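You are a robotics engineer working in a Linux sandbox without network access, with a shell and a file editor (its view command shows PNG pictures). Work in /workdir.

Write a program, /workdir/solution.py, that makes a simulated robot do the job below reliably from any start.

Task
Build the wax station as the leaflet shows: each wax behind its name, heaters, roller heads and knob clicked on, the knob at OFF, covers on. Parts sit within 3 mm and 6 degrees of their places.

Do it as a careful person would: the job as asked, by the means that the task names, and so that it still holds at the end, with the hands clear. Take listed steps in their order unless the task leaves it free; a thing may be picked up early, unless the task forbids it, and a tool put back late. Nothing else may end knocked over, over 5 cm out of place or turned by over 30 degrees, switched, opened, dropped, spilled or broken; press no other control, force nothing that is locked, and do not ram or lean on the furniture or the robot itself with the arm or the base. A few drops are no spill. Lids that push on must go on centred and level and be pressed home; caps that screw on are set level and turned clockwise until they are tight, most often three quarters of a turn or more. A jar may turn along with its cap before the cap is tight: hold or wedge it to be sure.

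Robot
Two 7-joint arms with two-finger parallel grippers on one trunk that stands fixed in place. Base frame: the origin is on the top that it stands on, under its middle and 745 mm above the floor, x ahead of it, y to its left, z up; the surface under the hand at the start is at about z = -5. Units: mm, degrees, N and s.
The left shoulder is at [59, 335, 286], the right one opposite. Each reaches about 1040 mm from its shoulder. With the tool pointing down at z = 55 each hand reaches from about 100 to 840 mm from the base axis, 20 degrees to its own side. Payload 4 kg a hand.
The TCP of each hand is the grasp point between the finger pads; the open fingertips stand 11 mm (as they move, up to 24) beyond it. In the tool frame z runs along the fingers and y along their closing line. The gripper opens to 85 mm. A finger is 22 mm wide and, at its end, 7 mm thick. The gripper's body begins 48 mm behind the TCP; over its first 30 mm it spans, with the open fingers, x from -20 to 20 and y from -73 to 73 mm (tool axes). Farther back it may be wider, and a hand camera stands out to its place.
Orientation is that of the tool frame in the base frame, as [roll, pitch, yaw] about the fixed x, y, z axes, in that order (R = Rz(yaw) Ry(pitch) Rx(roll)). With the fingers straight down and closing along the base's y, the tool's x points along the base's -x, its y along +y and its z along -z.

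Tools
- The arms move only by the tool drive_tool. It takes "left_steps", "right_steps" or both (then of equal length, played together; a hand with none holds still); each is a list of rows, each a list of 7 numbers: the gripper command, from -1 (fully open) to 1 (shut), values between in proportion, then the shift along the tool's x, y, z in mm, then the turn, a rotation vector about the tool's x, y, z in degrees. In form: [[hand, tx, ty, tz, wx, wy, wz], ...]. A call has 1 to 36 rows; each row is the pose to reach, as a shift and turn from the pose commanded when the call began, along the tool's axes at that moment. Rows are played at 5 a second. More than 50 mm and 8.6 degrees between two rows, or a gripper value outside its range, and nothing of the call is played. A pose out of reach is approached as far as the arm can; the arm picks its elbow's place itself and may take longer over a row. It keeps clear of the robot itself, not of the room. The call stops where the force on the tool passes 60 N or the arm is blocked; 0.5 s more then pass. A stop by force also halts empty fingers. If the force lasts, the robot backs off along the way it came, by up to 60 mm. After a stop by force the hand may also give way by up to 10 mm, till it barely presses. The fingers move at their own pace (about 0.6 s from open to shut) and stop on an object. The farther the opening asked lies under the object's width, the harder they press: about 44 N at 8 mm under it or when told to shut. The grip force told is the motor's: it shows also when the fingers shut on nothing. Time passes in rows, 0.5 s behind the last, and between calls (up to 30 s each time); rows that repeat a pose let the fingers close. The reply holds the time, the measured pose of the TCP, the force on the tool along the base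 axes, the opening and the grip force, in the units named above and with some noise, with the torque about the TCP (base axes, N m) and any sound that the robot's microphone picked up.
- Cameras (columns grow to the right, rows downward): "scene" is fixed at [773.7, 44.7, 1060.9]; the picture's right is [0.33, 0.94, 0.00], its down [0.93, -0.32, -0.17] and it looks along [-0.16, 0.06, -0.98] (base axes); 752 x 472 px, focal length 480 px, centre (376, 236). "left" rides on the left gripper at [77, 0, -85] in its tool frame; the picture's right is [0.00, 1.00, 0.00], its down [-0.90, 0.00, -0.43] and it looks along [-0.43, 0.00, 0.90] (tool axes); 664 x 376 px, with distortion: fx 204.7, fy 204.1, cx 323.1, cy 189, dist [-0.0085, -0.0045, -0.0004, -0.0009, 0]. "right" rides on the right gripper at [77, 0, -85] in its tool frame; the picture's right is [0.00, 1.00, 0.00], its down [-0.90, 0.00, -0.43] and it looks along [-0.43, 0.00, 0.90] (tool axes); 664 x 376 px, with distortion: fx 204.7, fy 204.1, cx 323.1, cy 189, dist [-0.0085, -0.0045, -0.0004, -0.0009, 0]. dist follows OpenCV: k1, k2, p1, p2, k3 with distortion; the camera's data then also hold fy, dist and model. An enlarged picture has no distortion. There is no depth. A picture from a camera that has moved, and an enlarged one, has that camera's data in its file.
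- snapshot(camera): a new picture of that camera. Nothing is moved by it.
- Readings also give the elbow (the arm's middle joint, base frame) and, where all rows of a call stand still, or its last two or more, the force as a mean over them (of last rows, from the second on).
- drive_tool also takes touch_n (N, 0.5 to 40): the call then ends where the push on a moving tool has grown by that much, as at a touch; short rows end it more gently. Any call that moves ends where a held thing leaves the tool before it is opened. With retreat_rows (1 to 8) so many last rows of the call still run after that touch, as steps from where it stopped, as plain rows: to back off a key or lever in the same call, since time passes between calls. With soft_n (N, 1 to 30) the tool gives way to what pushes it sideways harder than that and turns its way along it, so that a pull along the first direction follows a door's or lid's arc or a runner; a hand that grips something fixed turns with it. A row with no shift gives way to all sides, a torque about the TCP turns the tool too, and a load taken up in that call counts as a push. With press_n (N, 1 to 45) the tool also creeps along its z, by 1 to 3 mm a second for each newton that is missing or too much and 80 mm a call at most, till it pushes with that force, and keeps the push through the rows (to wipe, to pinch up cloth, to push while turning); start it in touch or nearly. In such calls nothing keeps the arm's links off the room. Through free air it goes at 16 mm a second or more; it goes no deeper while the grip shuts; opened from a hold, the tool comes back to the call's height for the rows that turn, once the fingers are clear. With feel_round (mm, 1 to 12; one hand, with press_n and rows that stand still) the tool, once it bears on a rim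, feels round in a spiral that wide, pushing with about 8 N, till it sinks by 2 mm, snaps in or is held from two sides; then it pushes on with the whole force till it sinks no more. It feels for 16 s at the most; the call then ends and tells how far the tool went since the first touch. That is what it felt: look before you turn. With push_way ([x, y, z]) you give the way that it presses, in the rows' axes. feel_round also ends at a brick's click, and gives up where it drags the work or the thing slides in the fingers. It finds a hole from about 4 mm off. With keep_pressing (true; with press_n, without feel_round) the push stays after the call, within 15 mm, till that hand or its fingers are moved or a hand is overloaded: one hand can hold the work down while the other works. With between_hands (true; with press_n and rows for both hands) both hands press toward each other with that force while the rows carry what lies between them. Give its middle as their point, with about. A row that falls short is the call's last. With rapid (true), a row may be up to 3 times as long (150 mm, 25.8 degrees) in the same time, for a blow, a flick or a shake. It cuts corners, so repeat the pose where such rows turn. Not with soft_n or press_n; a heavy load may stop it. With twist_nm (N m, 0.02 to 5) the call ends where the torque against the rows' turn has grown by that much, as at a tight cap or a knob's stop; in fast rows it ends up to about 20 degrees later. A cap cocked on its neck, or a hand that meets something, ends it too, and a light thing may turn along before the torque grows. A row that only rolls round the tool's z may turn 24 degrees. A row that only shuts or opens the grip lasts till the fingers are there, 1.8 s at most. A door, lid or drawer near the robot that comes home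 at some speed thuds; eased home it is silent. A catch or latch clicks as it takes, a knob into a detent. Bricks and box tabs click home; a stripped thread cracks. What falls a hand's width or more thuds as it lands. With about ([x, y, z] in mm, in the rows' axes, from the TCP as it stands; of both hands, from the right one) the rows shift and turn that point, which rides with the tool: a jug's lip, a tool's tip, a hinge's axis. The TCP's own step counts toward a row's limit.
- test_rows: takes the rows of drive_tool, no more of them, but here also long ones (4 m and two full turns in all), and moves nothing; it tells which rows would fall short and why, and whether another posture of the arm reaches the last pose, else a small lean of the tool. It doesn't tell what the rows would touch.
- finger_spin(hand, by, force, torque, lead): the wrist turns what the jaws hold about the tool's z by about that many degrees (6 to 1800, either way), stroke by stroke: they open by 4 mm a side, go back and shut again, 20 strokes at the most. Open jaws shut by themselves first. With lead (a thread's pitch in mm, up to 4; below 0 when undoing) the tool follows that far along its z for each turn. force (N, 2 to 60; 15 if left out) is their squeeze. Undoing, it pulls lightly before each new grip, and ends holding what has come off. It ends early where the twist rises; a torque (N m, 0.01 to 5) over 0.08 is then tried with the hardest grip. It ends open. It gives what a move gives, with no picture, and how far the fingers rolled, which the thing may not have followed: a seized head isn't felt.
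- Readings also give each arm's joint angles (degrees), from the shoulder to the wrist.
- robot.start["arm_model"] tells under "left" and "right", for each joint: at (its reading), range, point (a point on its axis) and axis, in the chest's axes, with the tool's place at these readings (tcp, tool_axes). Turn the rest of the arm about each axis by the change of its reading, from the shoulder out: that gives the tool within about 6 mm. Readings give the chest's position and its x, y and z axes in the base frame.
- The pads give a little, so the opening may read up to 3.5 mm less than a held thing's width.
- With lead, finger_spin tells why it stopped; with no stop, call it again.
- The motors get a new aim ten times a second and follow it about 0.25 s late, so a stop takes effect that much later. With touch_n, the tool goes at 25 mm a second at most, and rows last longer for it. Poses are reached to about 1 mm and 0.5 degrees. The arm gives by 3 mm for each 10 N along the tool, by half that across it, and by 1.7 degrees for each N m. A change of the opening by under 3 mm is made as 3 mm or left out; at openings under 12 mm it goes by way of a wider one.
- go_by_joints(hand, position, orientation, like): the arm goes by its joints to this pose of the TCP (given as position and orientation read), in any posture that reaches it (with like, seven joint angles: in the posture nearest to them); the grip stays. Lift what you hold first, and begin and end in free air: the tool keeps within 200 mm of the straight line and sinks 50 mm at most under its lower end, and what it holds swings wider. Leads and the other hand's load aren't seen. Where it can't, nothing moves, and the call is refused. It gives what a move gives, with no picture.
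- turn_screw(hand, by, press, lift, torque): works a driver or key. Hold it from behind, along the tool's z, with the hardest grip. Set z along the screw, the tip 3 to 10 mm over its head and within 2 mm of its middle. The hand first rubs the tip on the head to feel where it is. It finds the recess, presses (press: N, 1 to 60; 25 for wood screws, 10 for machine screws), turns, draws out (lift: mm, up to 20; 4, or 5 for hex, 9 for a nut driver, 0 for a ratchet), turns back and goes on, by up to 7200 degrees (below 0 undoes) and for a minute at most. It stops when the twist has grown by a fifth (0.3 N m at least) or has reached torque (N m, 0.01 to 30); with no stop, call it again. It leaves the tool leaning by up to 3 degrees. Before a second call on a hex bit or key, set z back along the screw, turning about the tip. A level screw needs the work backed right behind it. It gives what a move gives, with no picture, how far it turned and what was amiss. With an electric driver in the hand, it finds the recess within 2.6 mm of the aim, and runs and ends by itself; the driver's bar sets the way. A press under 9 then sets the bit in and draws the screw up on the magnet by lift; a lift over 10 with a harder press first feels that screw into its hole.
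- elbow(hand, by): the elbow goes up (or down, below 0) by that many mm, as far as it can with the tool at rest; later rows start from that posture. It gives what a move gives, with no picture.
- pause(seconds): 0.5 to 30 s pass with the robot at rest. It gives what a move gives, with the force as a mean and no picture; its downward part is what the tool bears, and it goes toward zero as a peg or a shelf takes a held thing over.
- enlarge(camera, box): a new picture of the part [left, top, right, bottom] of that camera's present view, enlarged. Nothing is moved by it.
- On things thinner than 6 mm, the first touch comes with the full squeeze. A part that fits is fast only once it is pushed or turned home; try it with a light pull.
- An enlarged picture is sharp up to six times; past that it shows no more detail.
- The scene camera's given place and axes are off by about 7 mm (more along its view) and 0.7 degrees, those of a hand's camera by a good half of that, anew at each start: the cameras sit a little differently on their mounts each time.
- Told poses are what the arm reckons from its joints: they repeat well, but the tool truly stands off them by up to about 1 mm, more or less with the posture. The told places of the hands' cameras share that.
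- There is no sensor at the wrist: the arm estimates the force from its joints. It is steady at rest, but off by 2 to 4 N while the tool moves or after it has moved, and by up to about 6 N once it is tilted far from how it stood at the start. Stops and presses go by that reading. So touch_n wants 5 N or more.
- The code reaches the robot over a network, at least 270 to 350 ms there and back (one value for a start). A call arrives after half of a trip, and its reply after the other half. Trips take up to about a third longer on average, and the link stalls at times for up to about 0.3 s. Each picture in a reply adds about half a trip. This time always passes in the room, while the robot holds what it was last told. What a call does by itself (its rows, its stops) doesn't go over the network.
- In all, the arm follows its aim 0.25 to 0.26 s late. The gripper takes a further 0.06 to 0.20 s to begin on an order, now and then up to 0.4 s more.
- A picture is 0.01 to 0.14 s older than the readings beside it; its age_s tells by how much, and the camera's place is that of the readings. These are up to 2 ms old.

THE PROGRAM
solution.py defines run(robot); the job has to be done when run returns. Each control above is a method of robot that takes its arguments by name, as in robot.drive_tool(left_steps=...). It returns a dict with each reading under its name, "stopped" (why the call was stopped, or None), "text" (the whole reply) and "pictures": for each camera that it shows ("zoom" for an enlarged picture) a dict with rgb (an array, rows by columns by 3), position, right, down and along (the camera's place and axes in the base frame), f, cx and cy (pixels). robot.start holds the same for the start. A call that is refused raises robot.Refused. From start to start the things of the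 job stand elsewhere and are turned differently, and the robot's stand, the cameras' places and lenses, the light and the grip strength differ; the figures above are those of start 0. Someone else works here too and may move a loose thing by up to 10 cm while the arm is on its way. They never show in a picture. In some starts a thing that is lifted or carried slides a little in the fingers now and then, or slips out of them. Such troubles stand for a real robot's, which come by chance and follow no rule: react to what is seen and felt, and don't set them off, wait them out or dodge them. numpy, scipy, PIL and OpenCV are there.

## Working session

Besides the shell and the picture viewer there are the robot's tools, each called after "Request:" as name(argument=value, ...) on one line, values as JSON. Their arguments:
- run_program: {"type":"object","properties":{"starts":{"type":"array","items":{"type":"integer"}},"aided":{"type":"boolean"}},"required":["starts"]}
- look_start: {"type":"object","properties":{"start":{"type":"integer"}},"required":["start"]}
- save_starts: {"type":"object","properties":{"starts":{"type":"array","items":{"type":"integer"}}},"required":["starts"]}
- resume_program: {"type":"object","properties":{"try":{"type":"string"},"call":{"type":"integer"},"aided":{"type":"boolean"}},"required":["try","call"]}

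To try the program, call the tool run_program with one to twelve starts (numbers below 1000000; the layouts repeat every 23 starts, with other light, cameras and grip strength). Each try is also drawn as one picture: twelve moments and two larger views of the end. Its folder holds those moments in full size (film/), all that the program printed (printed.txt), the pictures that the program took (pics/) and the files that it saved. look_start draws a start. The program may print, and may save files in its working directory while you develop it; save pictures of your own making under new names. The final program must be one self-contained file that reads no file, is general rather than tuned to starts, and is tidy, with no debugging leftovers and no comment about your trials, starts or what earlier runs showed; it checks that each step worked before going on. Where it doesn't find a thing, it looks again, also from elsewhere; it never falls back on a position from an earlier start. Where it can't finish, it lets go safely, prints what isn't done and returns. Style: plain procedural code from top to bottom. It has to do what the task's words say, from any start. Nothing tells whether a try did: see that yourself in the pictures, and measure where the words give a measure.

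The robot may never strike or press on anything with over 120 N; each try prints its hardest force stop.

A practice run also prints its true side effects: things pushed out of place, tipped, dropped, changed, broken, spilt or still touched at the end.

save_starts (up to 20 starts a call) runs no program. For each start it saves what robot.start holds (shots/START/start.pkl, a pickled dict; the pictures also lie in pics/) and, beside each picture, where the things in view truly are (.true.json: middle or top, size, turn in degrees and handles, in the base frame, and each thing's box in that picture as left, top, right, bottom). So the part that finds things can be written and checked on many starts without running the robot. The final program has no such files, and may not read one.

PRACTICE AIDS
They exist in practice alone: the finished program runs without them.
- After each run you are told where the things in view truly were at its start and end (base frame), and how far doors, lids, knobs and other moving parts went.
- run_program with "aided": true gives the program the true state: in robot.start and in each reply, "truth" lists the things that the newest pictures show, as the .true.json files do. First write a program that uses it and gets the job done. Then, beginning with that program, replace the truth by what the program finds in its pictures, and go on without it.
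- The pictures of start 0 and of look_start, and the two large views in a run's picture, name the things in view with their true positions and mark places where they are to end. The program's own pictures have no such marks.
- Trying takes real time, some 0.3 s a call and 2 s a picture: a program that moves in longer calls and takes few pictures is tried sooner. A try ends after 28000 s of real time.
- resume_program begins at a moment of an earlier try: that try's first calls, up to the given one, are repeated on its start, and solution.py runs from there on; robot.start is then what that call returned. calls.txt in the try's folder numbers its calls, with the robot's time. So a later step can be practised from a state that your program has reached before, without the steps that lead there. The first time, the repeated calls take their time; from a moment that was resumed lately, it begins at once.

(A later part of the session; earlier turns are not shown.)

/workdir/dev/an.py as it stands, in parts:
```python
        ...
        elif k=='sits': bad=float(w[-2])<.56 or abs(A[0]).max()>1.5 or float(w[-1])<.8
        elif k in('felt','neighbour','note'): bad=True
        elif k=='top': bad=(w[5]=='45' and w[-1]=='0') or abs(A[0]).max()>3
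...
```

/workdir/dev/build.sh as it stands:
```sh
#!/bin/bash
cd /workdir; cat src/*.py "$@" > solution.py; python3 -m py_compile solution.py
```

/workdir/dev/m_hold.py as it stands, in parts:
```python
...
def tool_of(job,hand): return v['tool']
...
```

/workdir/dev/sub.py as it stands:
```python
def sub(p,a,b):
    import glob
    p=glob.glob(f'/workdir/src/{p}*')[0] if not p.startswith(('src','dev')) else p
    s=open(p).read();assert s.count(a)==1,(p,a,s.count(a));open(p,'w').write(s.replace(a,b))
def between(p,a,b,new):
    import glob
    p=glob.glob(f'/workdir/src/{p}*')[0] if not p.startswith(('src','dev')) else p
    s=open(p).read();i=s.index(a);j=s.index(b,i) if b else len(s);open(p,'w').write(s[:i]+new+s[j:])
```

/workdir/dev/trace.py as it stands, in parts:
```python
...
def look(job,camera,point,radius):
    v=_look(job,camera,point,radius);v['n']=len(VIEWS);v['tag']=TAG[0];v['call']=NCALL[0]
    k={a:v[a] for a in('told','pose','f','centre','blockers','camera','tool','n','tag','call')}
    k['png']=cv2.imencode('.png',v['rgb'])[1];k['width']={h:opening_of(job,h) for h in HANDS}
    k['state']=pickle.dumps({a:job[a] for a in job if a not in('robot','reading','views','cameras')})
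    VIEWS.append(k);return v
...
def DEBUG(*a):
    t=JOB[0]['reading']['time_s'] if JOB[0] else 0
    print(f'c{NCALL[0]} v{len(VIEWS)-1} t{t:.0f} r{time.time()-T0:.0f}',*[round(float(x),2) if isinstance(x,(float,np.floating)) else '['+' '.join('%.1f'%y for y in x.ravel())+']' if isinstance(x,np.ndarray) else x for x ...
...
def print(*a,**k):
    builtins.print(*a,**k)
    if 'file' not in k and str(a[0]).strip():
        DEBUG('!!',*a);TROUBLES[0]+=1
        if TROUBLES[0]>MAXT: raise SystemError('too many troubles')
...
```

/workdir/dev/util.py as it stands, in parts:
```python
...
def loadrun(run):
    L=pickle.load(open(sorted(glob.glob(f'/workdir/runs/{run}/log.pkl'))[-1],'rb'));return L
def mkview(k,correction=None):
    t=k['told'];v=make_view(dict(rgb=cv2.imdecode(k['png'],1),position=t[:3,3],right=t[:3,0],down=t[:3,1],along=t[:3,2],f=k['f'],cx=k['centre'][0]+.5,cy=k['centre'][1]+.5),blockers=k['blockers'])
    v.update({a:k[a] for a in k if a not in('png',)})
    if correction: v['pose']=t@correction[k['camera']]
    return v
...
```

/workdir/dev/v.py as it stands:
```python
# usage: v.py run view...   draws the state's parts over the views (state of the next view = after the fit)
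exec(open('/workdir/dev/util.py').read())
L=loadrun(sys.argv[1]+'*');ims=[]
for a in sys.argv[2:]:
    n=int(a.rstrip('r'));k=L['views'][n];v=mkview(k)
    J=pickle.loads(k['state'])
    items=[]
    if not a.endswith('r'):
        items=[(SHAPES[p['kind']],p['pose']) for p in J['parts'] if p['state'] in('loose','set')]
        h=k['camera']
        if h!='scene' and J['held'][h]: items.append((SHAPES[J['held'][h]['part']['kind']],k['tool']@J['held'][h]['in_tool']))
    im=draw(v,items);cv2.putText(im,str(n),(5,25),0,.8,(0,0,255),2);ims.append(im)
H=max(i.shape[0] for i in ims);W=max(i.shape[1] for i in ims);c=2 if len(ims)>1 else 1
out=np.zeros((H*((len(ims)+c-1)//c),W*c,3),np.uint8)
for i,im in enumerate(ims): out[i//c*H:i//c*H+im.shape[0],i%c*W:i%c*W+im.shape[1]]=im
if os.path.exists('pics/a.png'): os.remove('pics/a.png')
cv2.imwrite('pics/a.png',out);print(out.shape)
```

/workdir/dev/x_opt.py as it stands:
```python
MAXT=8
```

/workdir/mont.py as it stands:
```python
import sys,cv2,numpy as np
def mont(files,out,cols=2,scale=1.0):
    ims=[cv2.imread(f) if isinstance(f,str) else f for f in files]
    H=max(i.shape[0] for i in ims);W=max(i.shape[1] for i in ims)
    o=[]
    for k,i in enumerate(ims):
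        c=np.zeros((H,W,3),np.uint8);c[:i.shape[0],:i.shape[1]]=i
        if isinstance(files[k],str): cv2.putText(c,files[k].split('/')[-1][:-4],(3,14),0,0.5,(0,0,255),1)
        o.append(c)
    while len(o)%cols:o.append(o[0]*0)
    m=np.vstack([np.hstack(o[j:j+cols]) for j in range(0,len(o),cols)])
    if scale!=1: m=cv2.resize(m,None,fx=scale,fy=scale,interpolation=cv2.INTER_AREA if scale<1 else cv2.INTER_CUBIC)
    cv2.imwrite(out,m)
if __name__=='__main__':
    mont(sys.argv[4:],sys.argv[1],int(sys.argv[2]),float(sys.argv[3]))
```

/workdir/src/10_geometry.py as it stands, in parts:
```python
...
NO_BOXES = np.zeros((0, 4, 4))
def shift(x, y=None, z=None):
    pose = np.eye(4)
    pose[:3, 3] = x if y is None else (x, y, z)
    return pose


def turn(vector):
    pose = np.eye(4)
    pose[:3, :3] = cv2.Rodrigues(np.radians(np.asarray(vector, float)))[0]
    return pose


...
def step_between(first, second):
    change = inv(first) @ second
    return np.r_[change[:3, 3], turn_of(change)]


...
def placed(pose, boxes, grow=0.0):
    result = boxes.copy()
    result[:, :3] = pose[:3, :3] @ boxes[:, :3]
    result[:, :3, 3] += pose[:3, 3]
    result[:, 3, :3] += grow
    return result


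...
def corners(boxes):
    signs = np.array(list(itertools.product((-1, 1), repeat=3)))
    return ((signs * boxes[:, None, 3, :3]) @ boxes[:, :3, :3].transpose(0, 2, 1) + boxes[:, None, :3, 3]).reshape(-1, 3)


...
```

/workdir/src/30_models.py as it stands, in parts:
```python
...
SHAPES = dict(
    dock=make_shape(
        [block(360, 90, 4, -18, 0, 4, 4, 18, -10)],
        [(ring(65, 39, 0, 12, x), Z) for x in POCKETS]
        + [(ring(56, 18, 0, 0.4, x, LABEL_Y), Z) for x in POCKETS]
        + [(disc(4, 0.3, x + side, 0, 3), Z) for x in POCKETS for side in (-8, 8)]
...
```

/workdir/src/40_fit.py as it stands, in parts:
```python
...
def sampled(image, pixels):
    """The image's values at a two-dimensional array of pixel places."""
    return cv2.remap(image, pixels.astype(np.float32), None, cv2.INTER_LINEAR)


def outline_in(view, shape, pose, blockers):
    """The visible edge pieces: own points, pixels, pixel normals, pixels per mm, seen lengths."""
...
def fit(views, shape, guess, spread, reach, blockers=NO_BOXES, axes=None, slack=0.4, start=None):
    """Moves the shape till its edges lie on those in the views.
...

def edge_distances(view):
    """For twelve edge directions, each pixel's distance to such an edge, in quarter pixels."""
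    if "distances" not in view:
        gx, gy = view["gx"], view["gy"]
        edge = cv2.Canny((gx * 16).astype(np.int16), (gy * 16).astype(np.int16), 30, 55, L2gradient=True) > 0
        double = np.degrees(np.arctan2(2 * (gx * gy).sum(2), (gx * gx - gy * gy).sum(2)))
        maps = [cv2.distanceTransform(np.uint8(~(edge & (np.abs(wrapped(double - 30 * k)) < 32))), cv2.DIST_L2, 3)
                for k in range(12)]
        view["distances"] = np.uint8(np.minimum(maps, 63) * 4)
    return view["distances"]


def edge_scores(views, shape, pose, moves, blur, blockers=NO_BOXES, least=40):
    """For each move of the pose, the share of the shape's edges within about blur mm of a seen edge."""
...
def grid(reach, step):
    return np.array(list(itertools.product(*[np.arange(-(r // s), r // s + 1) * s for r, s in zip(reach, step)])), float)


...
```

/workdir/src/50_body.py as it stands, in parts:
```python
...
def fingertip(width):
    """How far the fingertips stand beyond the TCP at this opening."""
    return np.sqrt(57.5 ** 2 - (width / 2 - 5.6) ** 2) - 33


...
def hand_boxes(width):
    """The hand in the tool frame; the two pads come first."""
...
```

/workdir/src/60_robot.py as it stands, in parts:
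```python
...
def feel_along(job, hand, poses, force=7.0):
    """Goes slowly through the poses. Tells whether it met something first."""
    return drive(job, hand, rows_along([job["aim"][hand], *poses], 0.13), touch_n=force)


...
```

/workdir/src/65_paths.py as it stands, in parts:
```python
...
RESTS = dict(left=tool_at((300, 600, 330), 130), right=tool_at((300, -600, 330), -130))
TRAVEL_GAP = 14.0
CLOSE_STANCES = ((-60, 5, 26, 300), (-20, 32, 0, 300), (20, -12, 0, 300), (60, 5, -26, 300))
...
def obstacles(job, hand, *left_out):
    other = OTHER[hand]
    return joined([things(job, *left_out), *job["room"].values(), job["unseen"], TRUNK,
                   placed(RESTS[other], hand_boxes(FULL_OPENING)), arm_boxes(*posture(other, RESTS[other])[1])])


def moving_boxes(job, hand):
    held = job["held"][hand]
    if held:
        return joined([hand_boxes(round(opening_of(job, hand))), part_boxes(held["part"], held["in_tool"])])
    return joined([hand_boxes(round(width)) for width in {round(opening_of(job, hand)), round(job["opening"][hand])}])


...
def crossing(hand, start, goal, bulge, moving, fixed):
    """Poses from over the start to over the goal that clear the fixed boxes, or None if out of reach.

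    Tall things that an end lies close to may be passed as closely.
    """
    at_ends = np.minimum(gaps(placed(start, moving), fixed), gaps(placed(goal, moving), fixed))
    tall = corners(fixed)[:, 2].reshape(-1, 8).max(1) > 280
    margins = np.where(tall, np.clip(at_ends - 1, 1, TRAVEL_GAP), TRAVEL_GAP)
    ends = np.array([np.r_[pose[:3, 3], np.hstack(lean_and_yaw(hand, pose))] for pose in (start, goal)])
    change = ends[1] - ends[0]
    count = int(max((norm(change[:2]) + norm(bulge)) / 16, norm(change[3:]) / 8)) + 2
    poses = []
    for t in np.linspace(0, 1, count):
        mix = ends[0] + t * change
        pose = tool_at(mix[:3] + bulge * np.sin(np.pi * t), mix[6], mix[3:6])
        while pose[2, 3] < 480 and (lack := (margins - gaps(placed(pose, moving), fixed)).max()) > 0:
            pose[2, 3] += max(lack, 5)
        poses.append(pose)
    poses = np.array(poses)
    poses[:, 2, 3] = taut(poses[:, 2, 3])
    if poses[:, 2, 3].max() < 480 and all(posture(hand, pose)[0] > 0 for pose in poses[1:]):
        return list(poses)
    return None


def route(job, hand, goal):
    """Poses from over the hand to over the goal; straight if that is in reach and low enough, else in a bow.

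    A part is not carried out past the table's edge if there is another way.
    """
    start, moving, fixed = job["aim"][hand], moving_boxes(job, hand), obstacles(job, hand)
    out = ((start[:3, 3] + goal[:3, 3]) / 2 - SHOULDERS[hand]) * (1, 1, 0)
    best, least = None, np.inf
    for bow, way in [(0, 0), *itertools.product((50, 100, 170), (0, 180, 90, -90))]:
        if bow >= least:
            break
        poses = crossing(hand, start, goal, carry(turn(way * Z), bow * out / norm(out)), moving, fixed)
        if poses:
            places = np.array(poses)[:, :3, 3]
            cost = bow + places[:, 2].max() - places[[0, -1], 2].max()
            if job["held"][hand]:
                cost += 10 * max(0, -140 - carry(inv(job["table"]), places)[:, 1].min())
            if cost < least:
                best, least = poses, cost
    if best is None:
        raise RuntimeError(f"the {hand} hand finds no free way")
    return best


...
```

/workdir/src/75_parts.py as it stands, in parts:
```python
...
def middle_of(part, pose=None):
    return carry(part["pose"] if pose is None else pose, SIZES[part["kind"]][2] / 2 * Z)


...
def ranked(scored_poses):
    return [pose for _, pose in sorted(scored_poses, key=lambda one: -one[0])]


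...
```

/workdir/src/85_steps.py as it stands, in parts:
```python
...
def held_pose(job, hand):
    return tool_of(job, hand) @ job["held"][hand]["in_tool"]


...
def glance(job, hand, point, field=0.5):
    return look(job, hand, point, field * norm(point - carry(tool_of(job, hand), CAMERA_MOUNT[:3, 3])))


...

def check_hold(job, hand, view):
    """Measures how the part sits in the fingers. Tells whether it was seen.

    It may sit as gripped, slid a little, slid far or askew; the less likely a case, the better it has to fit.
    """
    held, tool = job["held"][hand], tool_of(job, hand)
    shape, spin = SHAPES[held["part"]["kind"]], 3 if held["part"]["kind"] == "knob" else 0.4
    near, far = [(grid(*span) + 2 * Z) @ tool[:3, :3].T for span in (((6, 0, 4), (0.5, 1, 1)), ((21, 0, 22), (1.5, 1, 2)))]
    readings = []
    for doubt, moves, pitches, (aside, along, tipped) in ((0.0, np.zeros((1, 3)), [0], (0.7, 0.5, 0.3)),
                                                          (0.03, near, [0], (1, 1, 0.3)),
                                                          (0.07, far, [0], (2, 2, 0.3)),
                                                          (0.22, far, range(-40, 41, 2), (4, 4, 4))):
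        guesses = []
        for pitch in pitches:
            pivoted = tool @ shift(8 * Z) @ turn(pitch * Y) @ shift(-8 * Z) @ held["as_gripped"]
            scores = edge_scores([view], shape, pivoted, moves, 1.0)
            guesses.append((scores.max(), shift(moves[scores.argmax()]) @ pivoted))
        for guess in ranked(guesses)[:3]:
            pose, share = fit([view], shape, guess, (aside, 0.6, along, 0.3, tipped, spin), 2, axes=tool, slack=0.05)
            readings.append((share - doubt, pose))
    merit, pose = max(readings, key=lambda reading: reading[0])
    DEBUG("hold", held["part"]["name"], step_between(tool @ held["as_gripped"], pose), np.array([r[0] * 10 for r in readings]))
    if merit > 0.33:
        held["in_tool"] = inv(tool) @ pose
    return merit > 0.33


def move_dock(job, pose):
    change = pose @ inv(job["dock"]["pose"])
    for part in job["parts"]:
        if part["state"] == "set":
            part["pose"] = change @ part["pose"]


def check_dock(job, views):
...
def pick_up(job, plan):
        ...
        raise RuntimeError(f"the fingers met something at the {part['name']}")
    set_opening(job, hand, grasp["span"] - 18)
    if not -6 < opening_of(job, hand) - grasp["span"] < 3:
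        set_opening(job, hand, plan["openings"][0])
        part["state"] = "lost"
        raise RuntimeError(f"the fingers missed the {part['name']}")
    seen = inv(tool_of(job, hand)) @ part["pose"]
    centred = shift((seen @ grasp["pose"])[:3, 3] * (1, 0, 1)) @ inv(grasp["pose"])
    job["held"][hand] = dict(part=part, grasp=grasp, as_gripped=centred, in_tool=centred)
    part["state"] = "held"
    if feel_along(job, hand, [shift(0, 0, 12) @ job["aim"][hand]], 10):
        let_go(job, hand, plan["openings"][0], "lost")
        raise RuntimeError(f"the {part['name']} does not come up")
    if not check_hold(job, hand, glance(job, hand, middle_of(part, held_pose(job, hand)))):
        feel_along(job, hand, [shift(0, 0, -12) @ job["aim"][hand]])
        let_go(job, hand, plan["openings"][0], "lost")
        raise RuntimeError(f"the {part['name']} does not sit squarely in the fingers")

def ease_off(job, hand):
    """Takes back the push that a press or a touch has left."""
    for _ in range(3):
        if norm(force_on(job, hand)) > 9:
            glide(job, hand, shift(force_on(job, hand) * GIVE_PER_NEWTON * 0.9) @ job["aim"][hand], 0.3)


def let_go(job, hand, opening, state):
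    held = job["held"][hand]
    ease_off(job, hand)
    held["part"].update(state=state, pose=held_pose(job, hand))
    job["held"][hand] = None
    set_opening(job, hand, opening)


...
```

```bash
cd /workdir && cat > /tmp/t.py <<'E'
exec(open('/workdir/dev/util.py').read())
def likeness(first,shape,pose,view):
    _, pixels, normals, scale, _ = outline_in(first, shape, pose, NO_BOXES)
    keep=np.abs(normals[:,1])>0.7
    def profiles(one, drop):
        places = pixels[keep, None] + (scale[keep, None] * (np.linspace(-2, 2, 13) + drop))[..., None] * (0, 1)
        strength = np.sqrt(norm(sampled(one["gy"], (places - first["centre"]) * one["f"] / first["f"] + one["centre"]), axis=2))
        strength -= strength.mean(1, keepdims=True)
        return strength.ravel() / (norm(strength) + 1e-9)
    drops=np.arange(-12,13)*.25
    s=np.array([profiles(view,d) for d in drops])@profiles(first,0)
    return drops[s.argmax()],s.max(),s[12]
for run in sys.argv[1:]:
    L=loadrun(run);print('\n'+run);ref=None
    for n,k in enumerate(L['views']):
        J=pickle.loads(k['state']);h=k['camera']
        if h=='scene' or not J['held'][h]: ref=None;continue
        H=J['held'][h];v=mkview(k)
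        if ref is None: ref=v,SHAPES[H['part']['kind']],v['tool']@H['in_tool'];print(' |',H['part']['kind'],end=' ');continue
        print(n,'%.2f/%.2f/%.2f'%likeness(*ref,v),end=' ')
E
python3 /tmp/t.py 015_start22 015_start17 015_start6
```

```text
015_start22
 | knob 42 0.00/0.86/0.86 43 0.00/0.90/0.90  | heater 47 0.00/0.88/0.88 48 0.00/0.89/0.89  | heater 52 0.00/0.91/0.91 53 0.00/0.89/0.89  | heater 57 0.00/0.76/0.76  | heater 62 0.00/0.85/0.85 63 0.00/0.85/0.85  | heater 67 0.00/0.69/0.69  | heater 72 -0.25/0.57/0.55 73 0.00/0.65/0.65  | wax 77 0.00/0.54/0.54 78 0.00/0.70/0.70  | wax 83 0.00/0.86/0.86 84 0.00/0.78/0.78  | wax 89 0.25/0.61/0.61  | wax 94 -0.25/0.56/0.54 95 0.00/0.68/0.68  | wax 100 0.00/0.88/0.88  | wax 105 0.00/0.75/0.75 106 0.00/0.65/0.65  | head 111 -1.75/0.83/-0.17 112 -1.75/0.81/-0.20  | head 116 0.00/0.73/0.73 117 0.00/0.75/0.75  | head 121 0.00/0.85/0.85 122 0.00/0.83/0.83  | head 126 0.00/0.73/0.73 127 0.00/0.82/0.82  | cover 131 0.00/0.64/0.64 132 0.00/0.73/0.73  | cover 137 0.00/0.76/0.76 138 0.00/0.76/0.76 139 0.00/0.68/0.68 140 0.00/0.77/0.77 141 0.00/0.73/0.73 142 0.00/0.70/0.70 143 0.00/0.65/0.65 144 0.00/0.50/0.50  | cover 149 0.00/0.63/0.63 150 0.00/0.64/0.64  | cover 155 0.00/0.72/0.72 156 0.00/0.76/0.76  | cover 161 0.00/0.87/0.87 162 0.00/0.84/0.84 
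015_start17
 | knob 30 0.00/0.89/0.89 31 0.00/0.90/0.90  | heater 35 0.00/0.92/0.92 36 0.00/0.92/0.92  | heater 40 0.00/0.90/0.90 41 0.00/0.89/0.89  | heater 45 0.00/0.78/0.78 46 0.25/0.50/0.48  | heater 50 0.00/0.91/0.91  | heater 61 0.00/0.66/0.66  | heater 66 0.00/0.90/0.90 67 0.00/0.89/0.89  | wax 71 0.00/0.64/0.64 72 0.00/0.71/0.71  | wax 77 0.00/0.87/0.87 78 0.00/0.77/0.77  | wax 83 0.00/0.78/0.78  | wax 88 0.00/0.65/0.65  | wax 93 0.00/0.65/0.65 94 0.00/0.63/0.63  | wax 99 0.00/0.88/0.88  | wax 104 0.00/0.70/0.70  | wax 114 0.00/0.67/0.67 115 0.00/0.51/0.51  | head 120 -0.25/0.65/0.63 121 -0.25/0.67/0.65  | head 125 0.00/0.66/0.66 126 0.00/0.67/0.67  | head 130 0.00/0.76/0.76 131 0.00/0.85/0.85  | head 135 0.00/0.82/0.82 136 0.00/0.80/0.80  | cover 140 0.00/0.62/0.62 141 0.00/0.66/0.66  | cover 146 0.00/0.45/0.45 147 0.00/0.73/0.73  | cover 152 0.00/0.67/0.67 153 0.00/0.79/0.79  | cover 158 0.00/0.65/0.65 159 0.00/0.68/0.68 
015_start6
 | knob 30 0.00/0.86/0.86 31 0.00/0.84/0.84  | heater 35 0.00/0.93/0.93 36 0.00/0.91/0.91  | heater 40 0.00/0.86/0.86 41 0.00/0.91/0.91  | heater 45 0.00/0.89/0.89 46 0.00/0.72/0.72  | heater  | heater 58 0.00/0.79/0.79  | heater 63 0.00/0.84/0.84 64 0.00/0.86/0.86  | wax  | wax 76 0.00/0.68/0.68 77 -0.25/0.61/0.60  | wax 82 -1.00/0.38/0.09 83 -1.25/0.41/-0.05  | wax 88 0.00/0.71/0.71 89 0.00/0.61/0.61  | wax 94 0.00/0.79/0.79 95 0.00/0.75/0.75  | head 100 0.00/0.76/0.76 101 0.00/0.70/0.70  | head 105 0.00/0.52/0.52 106 0.00/0.59/0.59  | head 110 0.25/0.39/0.39 111 0.00/0.40/0.40  | head 115 0.00/0.70/0.70 116 -1.00/0.34/0.13  | cover 120 0.00/0.66/0.66 121 0.00/0.71/0.71  | cover 126 0.00/0.74/0.74 127 0.00/0.59/0.59  | cover 132 0.00/0.67/0.67 133 0.00/0.84/0.84  | cover 138 0.00/0.88/0.88 139 0.00/0.91/0.91 
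```

```bash
cd /workdir && cat > /tmp/e.py <<'E'
exec(open('dev/sub.py').read())
between('85','def check_hold(','def move_dock(','''def check_hold(job, hand, view):
    """Measures how the part sits in the fingers. Tells whether it was seen.

    It may sit as gripped, slid a little, slid far or askew; the less likely a case, the better it has to fit.
    """
    held, tool = job["held"][hand], tool_of(job, hand)
    shape, spin = SHAPES[held["part"]["kind"]], 3 if held["part"]["kind"] == "knob" else 0.4
    first_view, first_pose = held["first_seen"]
    as_gripped = view["pose"] @ inv(first_view["pose"]) @ first_pose
    if view is not first_view and looks_the_same(first_view, view, shape, first_pose):
        held["in_tool"] = inv(tool) @ as_gripped
        return True
    pads = tool @ shift(8 * Z)
    near, far = [(grid(*span) + 2 * Z) @ tool[:3, :3].T for span in (((6, 0, 4), (0.5, 1, 1)), ((21, 0, 22), (1.5, 1, 2)))]
    readings = []
    for doubt, moves, pitches, (aside, along, tipped) in ((0.0, np.zeros((1, 3)), [0], (0.7, 0.5, 0.3)),
                                                          (0.08, near, [0], (1, 1, 0.3)),
                                                          (0.11, far, [0], (2, 2, 0.3)),
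                                                          (0.24, far, range(-40, 41, 2), (4, 4, 4))):
        guesses = []
        for pitch in pitches:
            pivoted = pads @ turn(pitch * Y) @ inv(pads) @ as_gripped
            scores = edge_scores([view], shape, pivoted, moves, 1.0)
            guesses.append((scores.max(), shift(moves[scores.argmax()]) @ pivoted))
        for guess in ranked(guesses)[:3]:
            pose, share = fit([view], shape, guess, (aside, 0.6, along, 0.3, tipped, spin), 2, axes=tool, slack=0.05)
            readings.append((share - doubt, pose))
    merit, pose = max(readings, key=lambda reading: reading[0])
    DEBUG("hold" if view is first_view else "slid", held["part"]["name"], step_between(as_gripped, pose), np.array([r[0] * 10 for r in readings]))
    if merit > 0.33:
        held["in_tool"] = inv(tool) @ pose
    return merit > 0.33


''')
between('85','''    job["held"][hand] = dict(part=part, grasp=grasp, as_gripped''','def ease_off(','''    view = glance(job, hand, middle_of(part))
    held = job["held"][hand] = dict(part=part, grasp=grasp, in_tool=centred, first_seen=(view, tool_of(job, hand) @ centred))
    part["state"] = "held"
    if not check_hold(job, hand, view):
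        let_go(job, hand, plan["openings"][0], "lost")
        raise RuntimeError(f"the {part['name']} does not sit squarely in the fingers")
    held["first_seen"] = view, held_pose(job, hand)
    if feel_along(job, hand, [shift(0, 0, 12) @ job["aim"][hand]], 10):
        let_go(job, hand, plan["openings"][0], "lost")
        raise RuntimeError(f"the {part['name']} does not come up")


''')
sub('40','def edge_distances(','''def looks_the_same(first, later, shape, pose):
    """Whether a camera's later view shows the shape's crosswise edges just where its first view did."""
    _, pixels, normals, scale, _ = outline_in(first, shape, pose, NO_BOXES)
    places = (pixels[:, None] + np.outer(scale, np.linspace(-2, 2, 13))[..., None] * (0, 1))[np.abs(normals[:, 1]) > 0.7]
    if len(places) < 4:
        return False
    profiles = []
    for view in (first, later):
        strength = np.sqrt(norm(sampled(view["gy"], (places - first["centre"]) * view["f"] / first["f"] + view["centre"]), axis=2))
        profiles.append((strength - strength.mean(1, keepdims=True)).ravel())
    return profiles[0] @ profiles[1] > 0.32 * norm(profiles[0]) * norm(profiles[1])


def edge_distances(''')
sub('65','np.clip(at_ends - 1, 1, TRAVEL_GAP), TRAVEL_GAP)','np.minimum(at_ends - 1, TRAVEL_GAP), TRAVEL_GAP)')
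sub('65','''    start, moving, fixed = job["aim"][hand], moving_boxes(job, hand), obstacles(job, hand)
''','''    start, moving = job["aim"][hand], moving_boxes(job, hand)
    fixed = placed(np.eye(4), obstacles(job, hand), SLIDING_ROOM if job["held"][hand] else 0)
''')
sub('65','TRAVEL_GAP = 14.0','TRAVEL_GAP, SLIDING_ROOM = 14.0, 10.0')
sub('dev/trace.py',"k['state']=pickle.dumps({a:job[a] for a in job if a not in('robot','reading','views','cameras')})","k['state']=pickle.dumps({**{a:job[a] for a in job if a not in('robot','reading','views','cameras')},'held':{h:H and dict(H,first_seen=None) for h,H in job['held'].items()}})")
sub('dev/an.py',"('felt','neighbour','note')","('felt','neighbour','note','slid')")
E
python3 /tmp/e.py; python3 dev/m_plan.py s17 s6 s22 2>&1 | grep -v "PLAN" ; dev/build.sh dev/trace.py dev/x_opt.py
```

```text
/workdir/dev/states/s17.pkl
/workdir/dev/states/s6.pkl
/workdir/dev/states/s22.pkl
```

Request:
run_program(starts=[9,7,21,20])

```text
start 9: the program ran to its end; ended at 991 s after 505 calls; force stops 0; side effects: none; picture: runs/017_start9/film.png
truly, at the start (base frame, mm): honey wax cartridge middle [208.0, -3.0, 50.0], turned 43.0 degrees; roller cover middle [485.0, 178.0, 33.0], turned 129.0 degrees; rose wax cartridge middle [398.0, -13.0, 58.0], turned -118.0 degrees; roller cover middle [427.0, 249.0, 33.0], turned 129.0 degrees; aloe wax cartridge middle [123.0, 115.0, 6.0], turned 91.0 degrees; roller cover middle [430.0, 151.0, 33.0], turned 44.0 degrees; azure wax cartridge middle [376.0, 55.0, 58.0], turned -108.0 degrees; roller cover middle [376.0, 208.0, 33.0], turned 129.0 degrees; cartridge heater middle [689.0, -288.0, 44.0], turned 129.0 degrees; roller head middle [794.0, -202.0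, 13.0], turned 129.0 degrees; cartridge heater middle [747.0, -359.0, 44.0], turned 129.0 degrees; roller head middle [852.0, -274.0, 13.0], turned 129.0 degrees; cartridge heater middle [631.0, -335.0, 44.0], turned 129.0 degrees; roller head middle [744.0, -243.0, 13.0], turned 129.0 degrees; cartridge heater middle [689.0, -406.0, 44.0], turned 129.0 degrees; roller head middle [798.0, -287.0, 13.0], turned 0.0 degrees
truly, at the end (base frame, mm): honey wax cartridge middle [643.0, -181.0, 90.0], turned 129.0 degrees; roller cover middle [547.0, -63.0, 138.0], turned 129.0 degrees; rose wax cartridge middle [595.0, -122.0, 90.0], turned -51.0 degrees; roller cover middle [499.0, -4.0, 138.0], turned 129.0 degrees; aloe wax cartridge middle [547.0, -63.0, 90.0], turned -51.0 degrees; roller cover middle [643.0, -181.0, 138.0], turned 129.0 degrees; azure wax cartridge middle [499.0, -4.0, 91.0], turned -51.0 degrees; roller cover middle [595.0, -122.0, 138.0], turned 129.0 degrees; cartridge heater middle [547.0, -63.0, 64.0], turned 129.0 degrees; roller head middle [595.0, -122.0, 150.0], turned -51.0 degrees; cartridge heater middle [643.0, -181.0, 64.0], turned 129.0 degrees; roller head middle [643.0, -181.0, 150.0], turned 129.0 degrees; cartridge heater middle [499.0, -4.0, 64.0], turned 129.0 degrees; roller head middle [500.0, -3.0, 151.0], turned 129.0 degrees; cartridge heater middle [595.0, -122.0, 64.0], turned 129.0 degrees; roller head middle [547.0, -63.0, 151.0], turned 129.0 degrees
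The wax station is built.

start 7: the program ran to its end; ended at 929 s after 485 calls; force stops 0; side effects: none; picture: runs/017_start7/film.png
truly, at the start (base frame, mm): honey wax cartridge middle [332.0, 86.0, 12.0], turned 54.0 degrees; roller cover middle [656.0, -21.0, 39.0], turned 94.0 degrees; rose wax cartridge middle [362.0, -82.0, 56.0], turned -53.0 degrees; roller cover middle [649.0, 71.0, 39.0], turned 94.0 degrees; aloe wax cartridge middle [476.0, 80.0, 64.0], turned -38.0 degrees; roller cover middle [595.0, -44.0, 39.0], turned 21.0 degrees; azure wax cartridge middle [596.0, 176.0, 56.0], turned -35.0 degrees; roller cover middle [577.0, 85.0, 39.0], turned 30.0 degrees; cartridge heater middle [569.0, -522.0, 27.0], turned 13.0 degrees; roller head middle [702.0, -517.0, 19.0], turned 149.0 degrees; cartridge heater middle [566.0, -611.0, 50.0], turned 94.0 degrees; roller head middle [701.0, -601.0, 19.0], turned 94.0 degrees; cartridge heater middle [484.0, -525.0, 50.0], turned 94.0 degrees; roller head middle [629.0, -514.0, 19.0], turned 94.0 degrees; cartridge heater middle [491.0, -617.0, 50.0], turned 94.0 degrees; roller head middle [636.0, -588.0, 19.0], turned 0.0 degrees
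truly, at the end (base frame, mm): honey wax cartridge middle [581.0, -404.0, 96.0], turned -85.0 degrees; roller cover middle [570.0, -253.0, 144.0], turned 94.0 degrees; rose wax cartridge middle [575.0, -329.0, 96.0], turned -85.0 degrees; roller cover middle [564.0, -177.0, 144.0], turned 94.0 degrees; aloe wax cartridge middle [570.0, -253.0, 96.0], turned -86.0 degrees; roller cover middle [581.0, -403.0, 144.0], turned 95.0 degrees; azure wax cartridge middle [564.0, -178.0, 97.0], turned -86.0 degrees; roller cover middle [576.0, -330.0, 144.0], turned -85.0 degrees; cartridge heater middle [581.0, -404.0, 70.0], turned 94.0 degrees; roller head middle [576.0, -329.0, 157.0], turned 94.0 degrees; cartridge heater middle [576.0, -329.0, 70.0], turned 94.0 degrees; roller head middle [581.0, -404.0, 156.0], turned 95.0 degrees; cartridge heater middle [564.0, -177.0, 70.0], turned 94.0 degrees; roller head middle [565.0, -177.0, 157.0], turned 94.0 degrees; cartridge heater middle [570.0, -253.0, 70.0], turned 94.0 degrees; roller head middle [570.0, -253.0, 156.0], turned 94.0 degrees
The wax station is built.

start 21: the program ran to its end; ended at 547 s after 278 calls; force stops 0; side effects: none; picture: runs/017_start21/film.png
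truly, at the start (base frame, mm): honey wax cartridge middle [224.0, 270.0, 50.0], turned -55.0 degrees; roller cover middle [560.0, 295.0, 33.0], turned 96.0 degrees; rose wax cartridge middle [362.0, 471.0, 50.0], turned 82.0 degrees; roller cover middle [550.0, 387.0, 33.0], turned 96.0 degrees; aloe wax cartridge middle [327.0, 392.0, 58.0], turned 162.0 degrees; roller cover middle [495.0, 289.0, 33.0], turned 96.0 degrees; azure wax cartridge middle [605.0, 426.0, 50.0], turned 99.0 degrees; roller cover middle [485.0, 380.0, 33.0], turned 96.0 degrees; cartridge heater middle [477.0, -206.0, 44.0], turned 96.0 degrees; roller head middle [611.0, -192.0, 13.0], turned 96.0 degrees; cartridge heater middle [487.0, -298.0, 44.0], turned 96.0 degrees; roller head middle [621.0, -283.0, 13.0], turned 96.0 degrees; cartridge heater middle [398.0, -195.0, 21.0], turned -34.0 degrees; roller head middle [546.0, -199.0, 13.0], turned 96.0 degrees; cartridge heater middle [419.0, -315.0, 21.0], turned -84.0 degrees; roller head middle [556.0, -290.0, 13.0], turned 96.0 degrees
truly, at the end (base frame, mm): honey wax cartridge middle [224.0, 270.0, 50.0], turned -55.0 degrees; roller cover middle [560.0, 296.0, 33.0], turned 96.0 degrees; rose wax cartridge middle [362.0, 471.0, 50.0], turned 82.0 degrees; roller cover middle [550.0, 387.0, 33.0], turned 96.0 degrees; aloe wax cartridge middle [328.0, 392.0, 58.0], turned 162.0 degrees; roller cover middle [495.0, 289.0, 33.0], turned 96.0 degrees; azure wax cartridge middle [605.0, 426.0, 50.0], turned 99.0 degrees; roller cover middle [486.0, 380.0, 33.0], turned 96.0 degrees; cartridge heater middle [479.0, 61.0, 64.0], turned 96.0 degrees; roller head middle [611.0, -192.0, 13.0], turned 96.0 degrees; cartridge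 heater middle [471.0, 136.0, 64.0], turned 96.0 degrees; roller head middle [621.0, -283.0, 13.0], turned 96.0 degrees; cartridge heater middle [487.0, -15.0, 64.0], turned 96.0 degrees; roller head middle [547.0, -199.0, 13.0], turned 96.0 degrees; cartridge heater middle [419.0, -315.0, 21.0], turned -84.0 degrees; roller head middle [386.0, -20.0, 13.0], turned 96.0 degrees
Trying again, as the heater is not where it was.
Trying again, as the heater slipped out of the fingers.
Trying again, as no heater can be taken.
Trying again, as no heater can be taken.
Trying again, as no heater can be taken.
Trying again, as no heater can be taken.
Trying again, as no heater can be taken.
Trying again, as no heater can be taken.
Trying again, as no heater can be taken.
CRASH

start 20: the program ran to its end; ended at 467 s after 228 calls; force stops 0; side effects: wax dock is still touched; picture: runs/017_start20/film.png
truly, at the start (base frame, mm): honey wax cartridge middle [415.0, 14.0, 58.0], turned -5.0 degrees; roller cover middle [650.0, 40.0, 32.0], turned 94.0 degrees; rose wax cartridge middle [519.0, 114.0, 58.0], turned 109.0 degrees; roller cover middle [645.0, 132.0, 32.0], turned 94.0 degrees; aloe wax cartridge middle [430.0, 91.0, 58.0], turned 111.0 degrees; roller cover middle [575.0, 20.0, 32.0], turned -28.0 degrees; azure wax cartridge middle [663.0, 248.0, 50.0], turned -15.0 degrees; roller cover middle [580.0, 128.0, 32.0], turned 94.0 degrees; cartridge heater middle [546.0, -457.0, 44.0], turned 94.0 degrees; roller head middle [681.0, -449.0, 13.0], turned 94.0 degrees; cartridge heater middle [552.0, -549.0, 44.0], turned 94.0 degrees; roller head middle [687.0, -541.0, 13.0], turned 94.0 degrees; cartridge heater middle [481.0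, -442.0, 20.0], turned 92.0 degrees; roller head middle [616.0, -453.0, 13.0], turned 94.0 degrees; cartridge heater middle [477.0, -554.0, 44.0], turned 94.0 degrees; roller head middle [622.0, -545.0, 13.0], turned 94.0 degrees
truly, at the end (base frame, mm): honey wax cartridge middle [415.0, 14.0, 58.0], turned -5.0 degrees; roller cover middle [650.0, 40.0, 32.0], turned 94.0 degrees; rose wax cartridge middle [519.0, 114.0, 58.0], turned 109.0 degrees; roller cover middle [645.0, 132.0, 32.0], turned 94.0 degrees; aloe wax cartridge middle [430.0, 91.0, 58.0], turned 111.0 degrees; roller cover middle [575.0, 20.0, 32.0], turned -28.0 degrees; azure wax cartridge middle [663.0, 248.0, 50.0], turned -15.0 degrees; roller cover middle [580.0, 128.0, 32.0], turned 94.0 degrees; cartridge heater middle [546.0, -457.0, 44.0], turned 94.0 degrees; roller head middle [681.0, -449.0, 13.0], turned 94.0 degrees; cartridge heater middle [552.0, -549.0, 44.0], turned 94.0 degrees; roller head middle [687.0, -541.0, 13.0], turned 94.0 degrees; cartridge heater middle [481.0, -442.0, 20.0], turned 92.0 degrees; roller head middle [616.0, -453.0, 13.0], turned 94.0 degrees; cartridge heater middle [477.0, -554.0, 44.0], turned 94.0 degrees; roller head middle [622.0, -545.0, 13.0], turned 94.0 degrees
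Trying again, as the fingers met something at the knob.
Trying again, as the fingers met something at the knob.
Trying again, as the fingers met something at the knob.
Trying again, as the fingers met something at the knob.
Trying again, as the fingers met something at the knob.
Trying again, as the fingers met something at the knob.
Trying again, as the fingers met something at the knob.
Trying again, as the fingers met something at the knob.
Trying again, as the fingers met something at the knob.
CRASH
```

```bash
cd /workdir; python3 dev/an.py 017_start9; python3 dev/an.py 017_start7;  python3 dev/an.py 017_start21 1 | head -24; python3 dev/an.py 017_start20 3 | head -14; grep -n -A1 -B2 "touch_n" runs/017_start20/mycalls.txt | head -12 | cut -c1-330
```

```text
== 017_start9 
c87 v26 t179 PLAN fit knob off left 58.46 [50, 44] 14 [0.0 -15.0 0.0]
c264 v69 t526 PLAN move aloe wax right 62.84 [70, 70] 19 [-69.3 69.3 69.3] [350.1 100.5 -7.2 69.3 -69.3 -69.3]
c283 v74 t568 PLAN move aloe wax right 126.69 [70, 70] 19 [-46.7 -46.7 -80.9] [343.6 100.5 -19.5 0.0 -0.0 90.0]
c352 v95 t705 slid roller head [0.1 -0.0 0.1 -0.0 -0.0 -0.0] [6.8 6.0 5.7 4.0 4.6 4.7]
c363 v95 t725 top touch [-0.8 1.1 -3.4 0.2 0.3 -0.0]
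c368 v95 t733 PLAN fit roller head rose right 71.18 [43, 43] 16 [23.5 -0.0 178.5]
c389 v100 t772 PLAN fit roller head honey right 105.57 [69, 69] 16 [-17.3 -17.3 -88.8]
c392 v101 t777 check roller head [-0.2 -1.5 0.1 -0.0 0.0 0.5] 0.59
c504 v133 t986 dock [0.4 -1.0 -2.4 0.0 -0.0 -0.1] 1.0
c505 v133 t991 !! The wax station is built.
== 017_start7 
c80 v26 t157 roller head 0 [635.6 -588.5 19.2] 0.18 0.87 0.63
c179 v46 t358 PLAN move heater right 147.87 [84, 84] 18 [-46.7 -46.7 -80.9] [-232.0 50.2 -19.6 -0.0 -0.0 30.1]
c279 v74 t550 PLAN move honey wax right 128.93 [70, 70] 19 [-46.7 46.7 80.9] [368.0 101.0 -20.5 -0.0 -0.0 120.1]
c352 v94 t696 slid roller head [0.1 0.0 0.1 -0.0 0.0 -0.0] [7.2 6.3 6.0 4.7 4.4 4.7]
c354 v95 t698 slid roller head [0.1 0.1 0.0 0.0 0.0 0.1] [6.3 5.5 5.1 3.6 3.9 3.4]
c485 v133 t929 !! The wax station is built.
== 017_start21 
c165 v41 t326 PLAN move heater left 44.77 [84, 84] 30 [-69.3 -69.3 -69.3] [-224.5 100.2 -0.3 69.3 69.3 69.3]
c185 v46 t370 PLAN move heater right 112.95 [84, 84] 30 [-35.2 35.2 84.9] [-82.0 100.2 -19.5 0.0 -0.0 -60.0]
c193 v47 t391 check heater [-0.6 1.2 0.4 0.0 -0.2 0.3] 0.47
c193 v47 t391 !! the heater is not where it was.
c204 v52 t407 heater 1 [404.5 -69.3 20.2] 90.19 1.14 0.95
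c204 v52 t407 PLAN move heater right 137.32 [78, 84] 30 [-46.7 46.7 80.9] [-57.4 100.2 -20.3 0.0 -0.0 -60.0]
c212 v55 t425 hold heater [0.0 0.2 -0.1 0.1 -0.0 -0.0] [9.7 8.9 8.6 7.3 3.1 7.3]
c214 v55 t429 !! the heater slipped out of the fingers.
c225 v60 t445 heater 1 [403.9 -67.2 20.2] 90.18 1.15 0.95
c225 v60 t445 PLAN move heater right 137.09 [78, 84] 30 [-46.7 46.7 80.9] [-57.4 100.3 -20.2 0.0 0.0 -59.9]
c263 v70 t520 PLAN move roller head right 32.14 [43, 43] 20 [0.0 0.0 180.0] [-31.9 100.2 -19.6 0.0 -0.0 0.0]
c278 v75 t546 check roller head [-0.2 0.5 -0.2 0.0 0.0 0.0] 0.81
c278 v75 t546 !! no heater can be taken.
c278 v75 t546 !! no heater can be taken.
c278 v75 t546 !! no heater can be taken.
c278 v75 t546 !! no heater can be taken.
c278 v75 t546 !! no heater can be taken.
c278 v75 t546 !! no heater can be taken.
c278 v75 t546 !! no heater can be taken.
Traceback (most recent call last):
  File "solution.py", line 1829, in fill
    work_on(job, undone)
    ~~~~~~~^^^^^^^^^^^^^
== 017_start20 
c79 v26 t160 PLAN fit knob off right 54.08 [39.0, 50] 14 [0.0 0.0 0.0]
c88 v27 t202 check knob [0.0 0.1 -0.3 -0.0 -0.0 0.8] 0.8
c90 v28 t204 check knob [-0.2 -0.0 0.0 0.0 0.0 -0.1] 0.78
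c91 v28 t207 !! the fingers met something at the knob.
c102 v33 t225 knob 0 [644.6 -153.5 11.9] 0.18 1.07 0.83
c102 v33 t225 PLAN fit knob off right 53.88 [39.0, 50] 14 [0.0 0.0 0.0]
c106 v34 t236 check knob [0.1 0.0 -0.3 -0.0 -0.0 1.1] 0.8
c108 v35 t239 check knob [-0.3 -0.0 -0.2 0.0 0.0 -0.1] 0.77
c109 v35 t242 !! the fingers met something at the knob.
c120 v40 t259 knob 0 [644.7 -153.6 11.9] 0.18 1.06 0.82
c120 v40 t259 PLAN fit knob off right 53.91 [39.0, 50] 14 [0.0 0.0 0.0]
c124 v41 t271 check knob [0.1 0.3 -0.2 0.0 0.0 2.6] 0.85
c126 v42 t273 check knob [-0.2 -0.2 -0.2 -0.0 -0.0 -1.8] 0.81
89-89 204.4 drive_tool right 4 {} [644.0, -153.2, 56.5] [-180.0, 0.0, -95.5] F [0.5, 2.0, -0.7] w 38.8 j [18, 54, 2, 67, -2, 58, -111] 
90-90 enlarge {'camera': 'right', 'box': [141, 110, 503, 315]} view 28
91:91 207.3 drive_tool right 7 {'touch_n': 7.0} [644.7, -153.5, 38.6] [179.9, 0.0, -95.5] F [0.5, 2.2, 0.3] w 38.8 j [18, 56, 2, 68, -2, 57, -111] {'stopped': "stopped in row 7 (right hand): the force on the tool changed by as much as was asked; the commanded pose now lies on the row's line, as far along as the tool got"}
92-92 208.9 drive_tool right 4 {} [644.5, -153.4, 83.3] [-180.0, 0.0, -95.5] F [0.1, 1.3, -2.0] w 38.8 j [18, 52, 2, 66, -2, 62, -111] 
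--
107-107 238.7 drive_tool right 4 {} [644.4, -153.5, 57.2] [-179.8, -0.1, -95.5] F [0.4, 0.5, -1.8] w 39.2 j [17, 54, 1, 67, -1, 58, -112] 
108-108 enlarge {'camera': 'right', 'box': [141, 110, 504, 315]} view 35
109:109 241.6 drive_tool right 7 {'touch_n': 7.0} [644.7, -153.7, 38.7] [-179.8, -0.1, -95.5] F [0.5, 0.4, 0.7] w 39.2 j [17, 56, 1, 68, -1, 56, -112] {'stopped': "stopped in row 7 (right hand): the force on the tool changed by as much as was asked; the commanded pose now lies on the row's line, as far along as the tool got"}
110-110 243.2 drive_tool right 4 {} [644.8, -153.3, 83.9] [-179.7, 0.0, -95.5] F [0.0, 1.7, -1.3] w 39.2 j [18, 52, 2, 66, -1, 61, -111] 
--
125-125 273.3 drive_tool right 4 {} [644.1, -153.1, 56.9] [-179.6, -0.1, -93.7] F [0.3, -0.3, 0.1] w 39.6 j [17, 54, 1, 68, 0, 58, -110] 
126-126 enlarge {'camera': 'right', 'box': [142, 110, 504, 315]} view 42
```

```bash
cd /workdir && python3 dev/v.py 017_start20 27 28 && cp pics/a.png /tmp/a1.png && python3 dev/v.py 017_start21 47 48 71 14 && python3 -c "
import cv2,numpy as np,os
a=cv2.imread('/tmp/a1.png');b=cv2.imread('pics/a.png');w=max(a.shape[1],b.shape[1]);p=lambda i:np.pad(i,((0,0),(0,w-i.shape[1]),(0,0)));os.remove('pics/a.png');cv2.imwrite('pics/a.png',np.vstack([p(a),p(b)]))"; python3 - <<'E'
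exec(open('/workdir/dev/util.py').read())
L=loadrun('017_start20');J=pickle.loads(L['views'][28]['state']);k=[p for p in J['parts'] if p['kind']=='knob'][0]
print(step_between(J['dock']['pose'],k['pose']),J['dock']['pose'][:3,3],fingertip(39))
for b in hand_boxes(39)[:6]: c=corners(b[None]);print(c.min(0),c.max(0))
E
```

```text
(377, 1328, 3)
(944, 1504, 3)
[ 70.05 -85.8  -20.14  -0.    -0.    -8.92] [ 563.33 -228.82   21.33] 22.79462339688296
[-11.    19.5  -14.71] [11.   27.   22.79]
[-11.   -27.   -14.71] [ 11.   -19.5   22.79]
[ -8.    24.5  -21.71] [ 8.   33.5   5.79]
[-13.5   21.5  -33.71] [ 13.5   50.5  -18.71]
[-19.5    6.53 -84.17] [ 19.5   33.77 -15.04]
[-13.5   36.3  -75.81] [ 13.5   70.8  -19.93]
```

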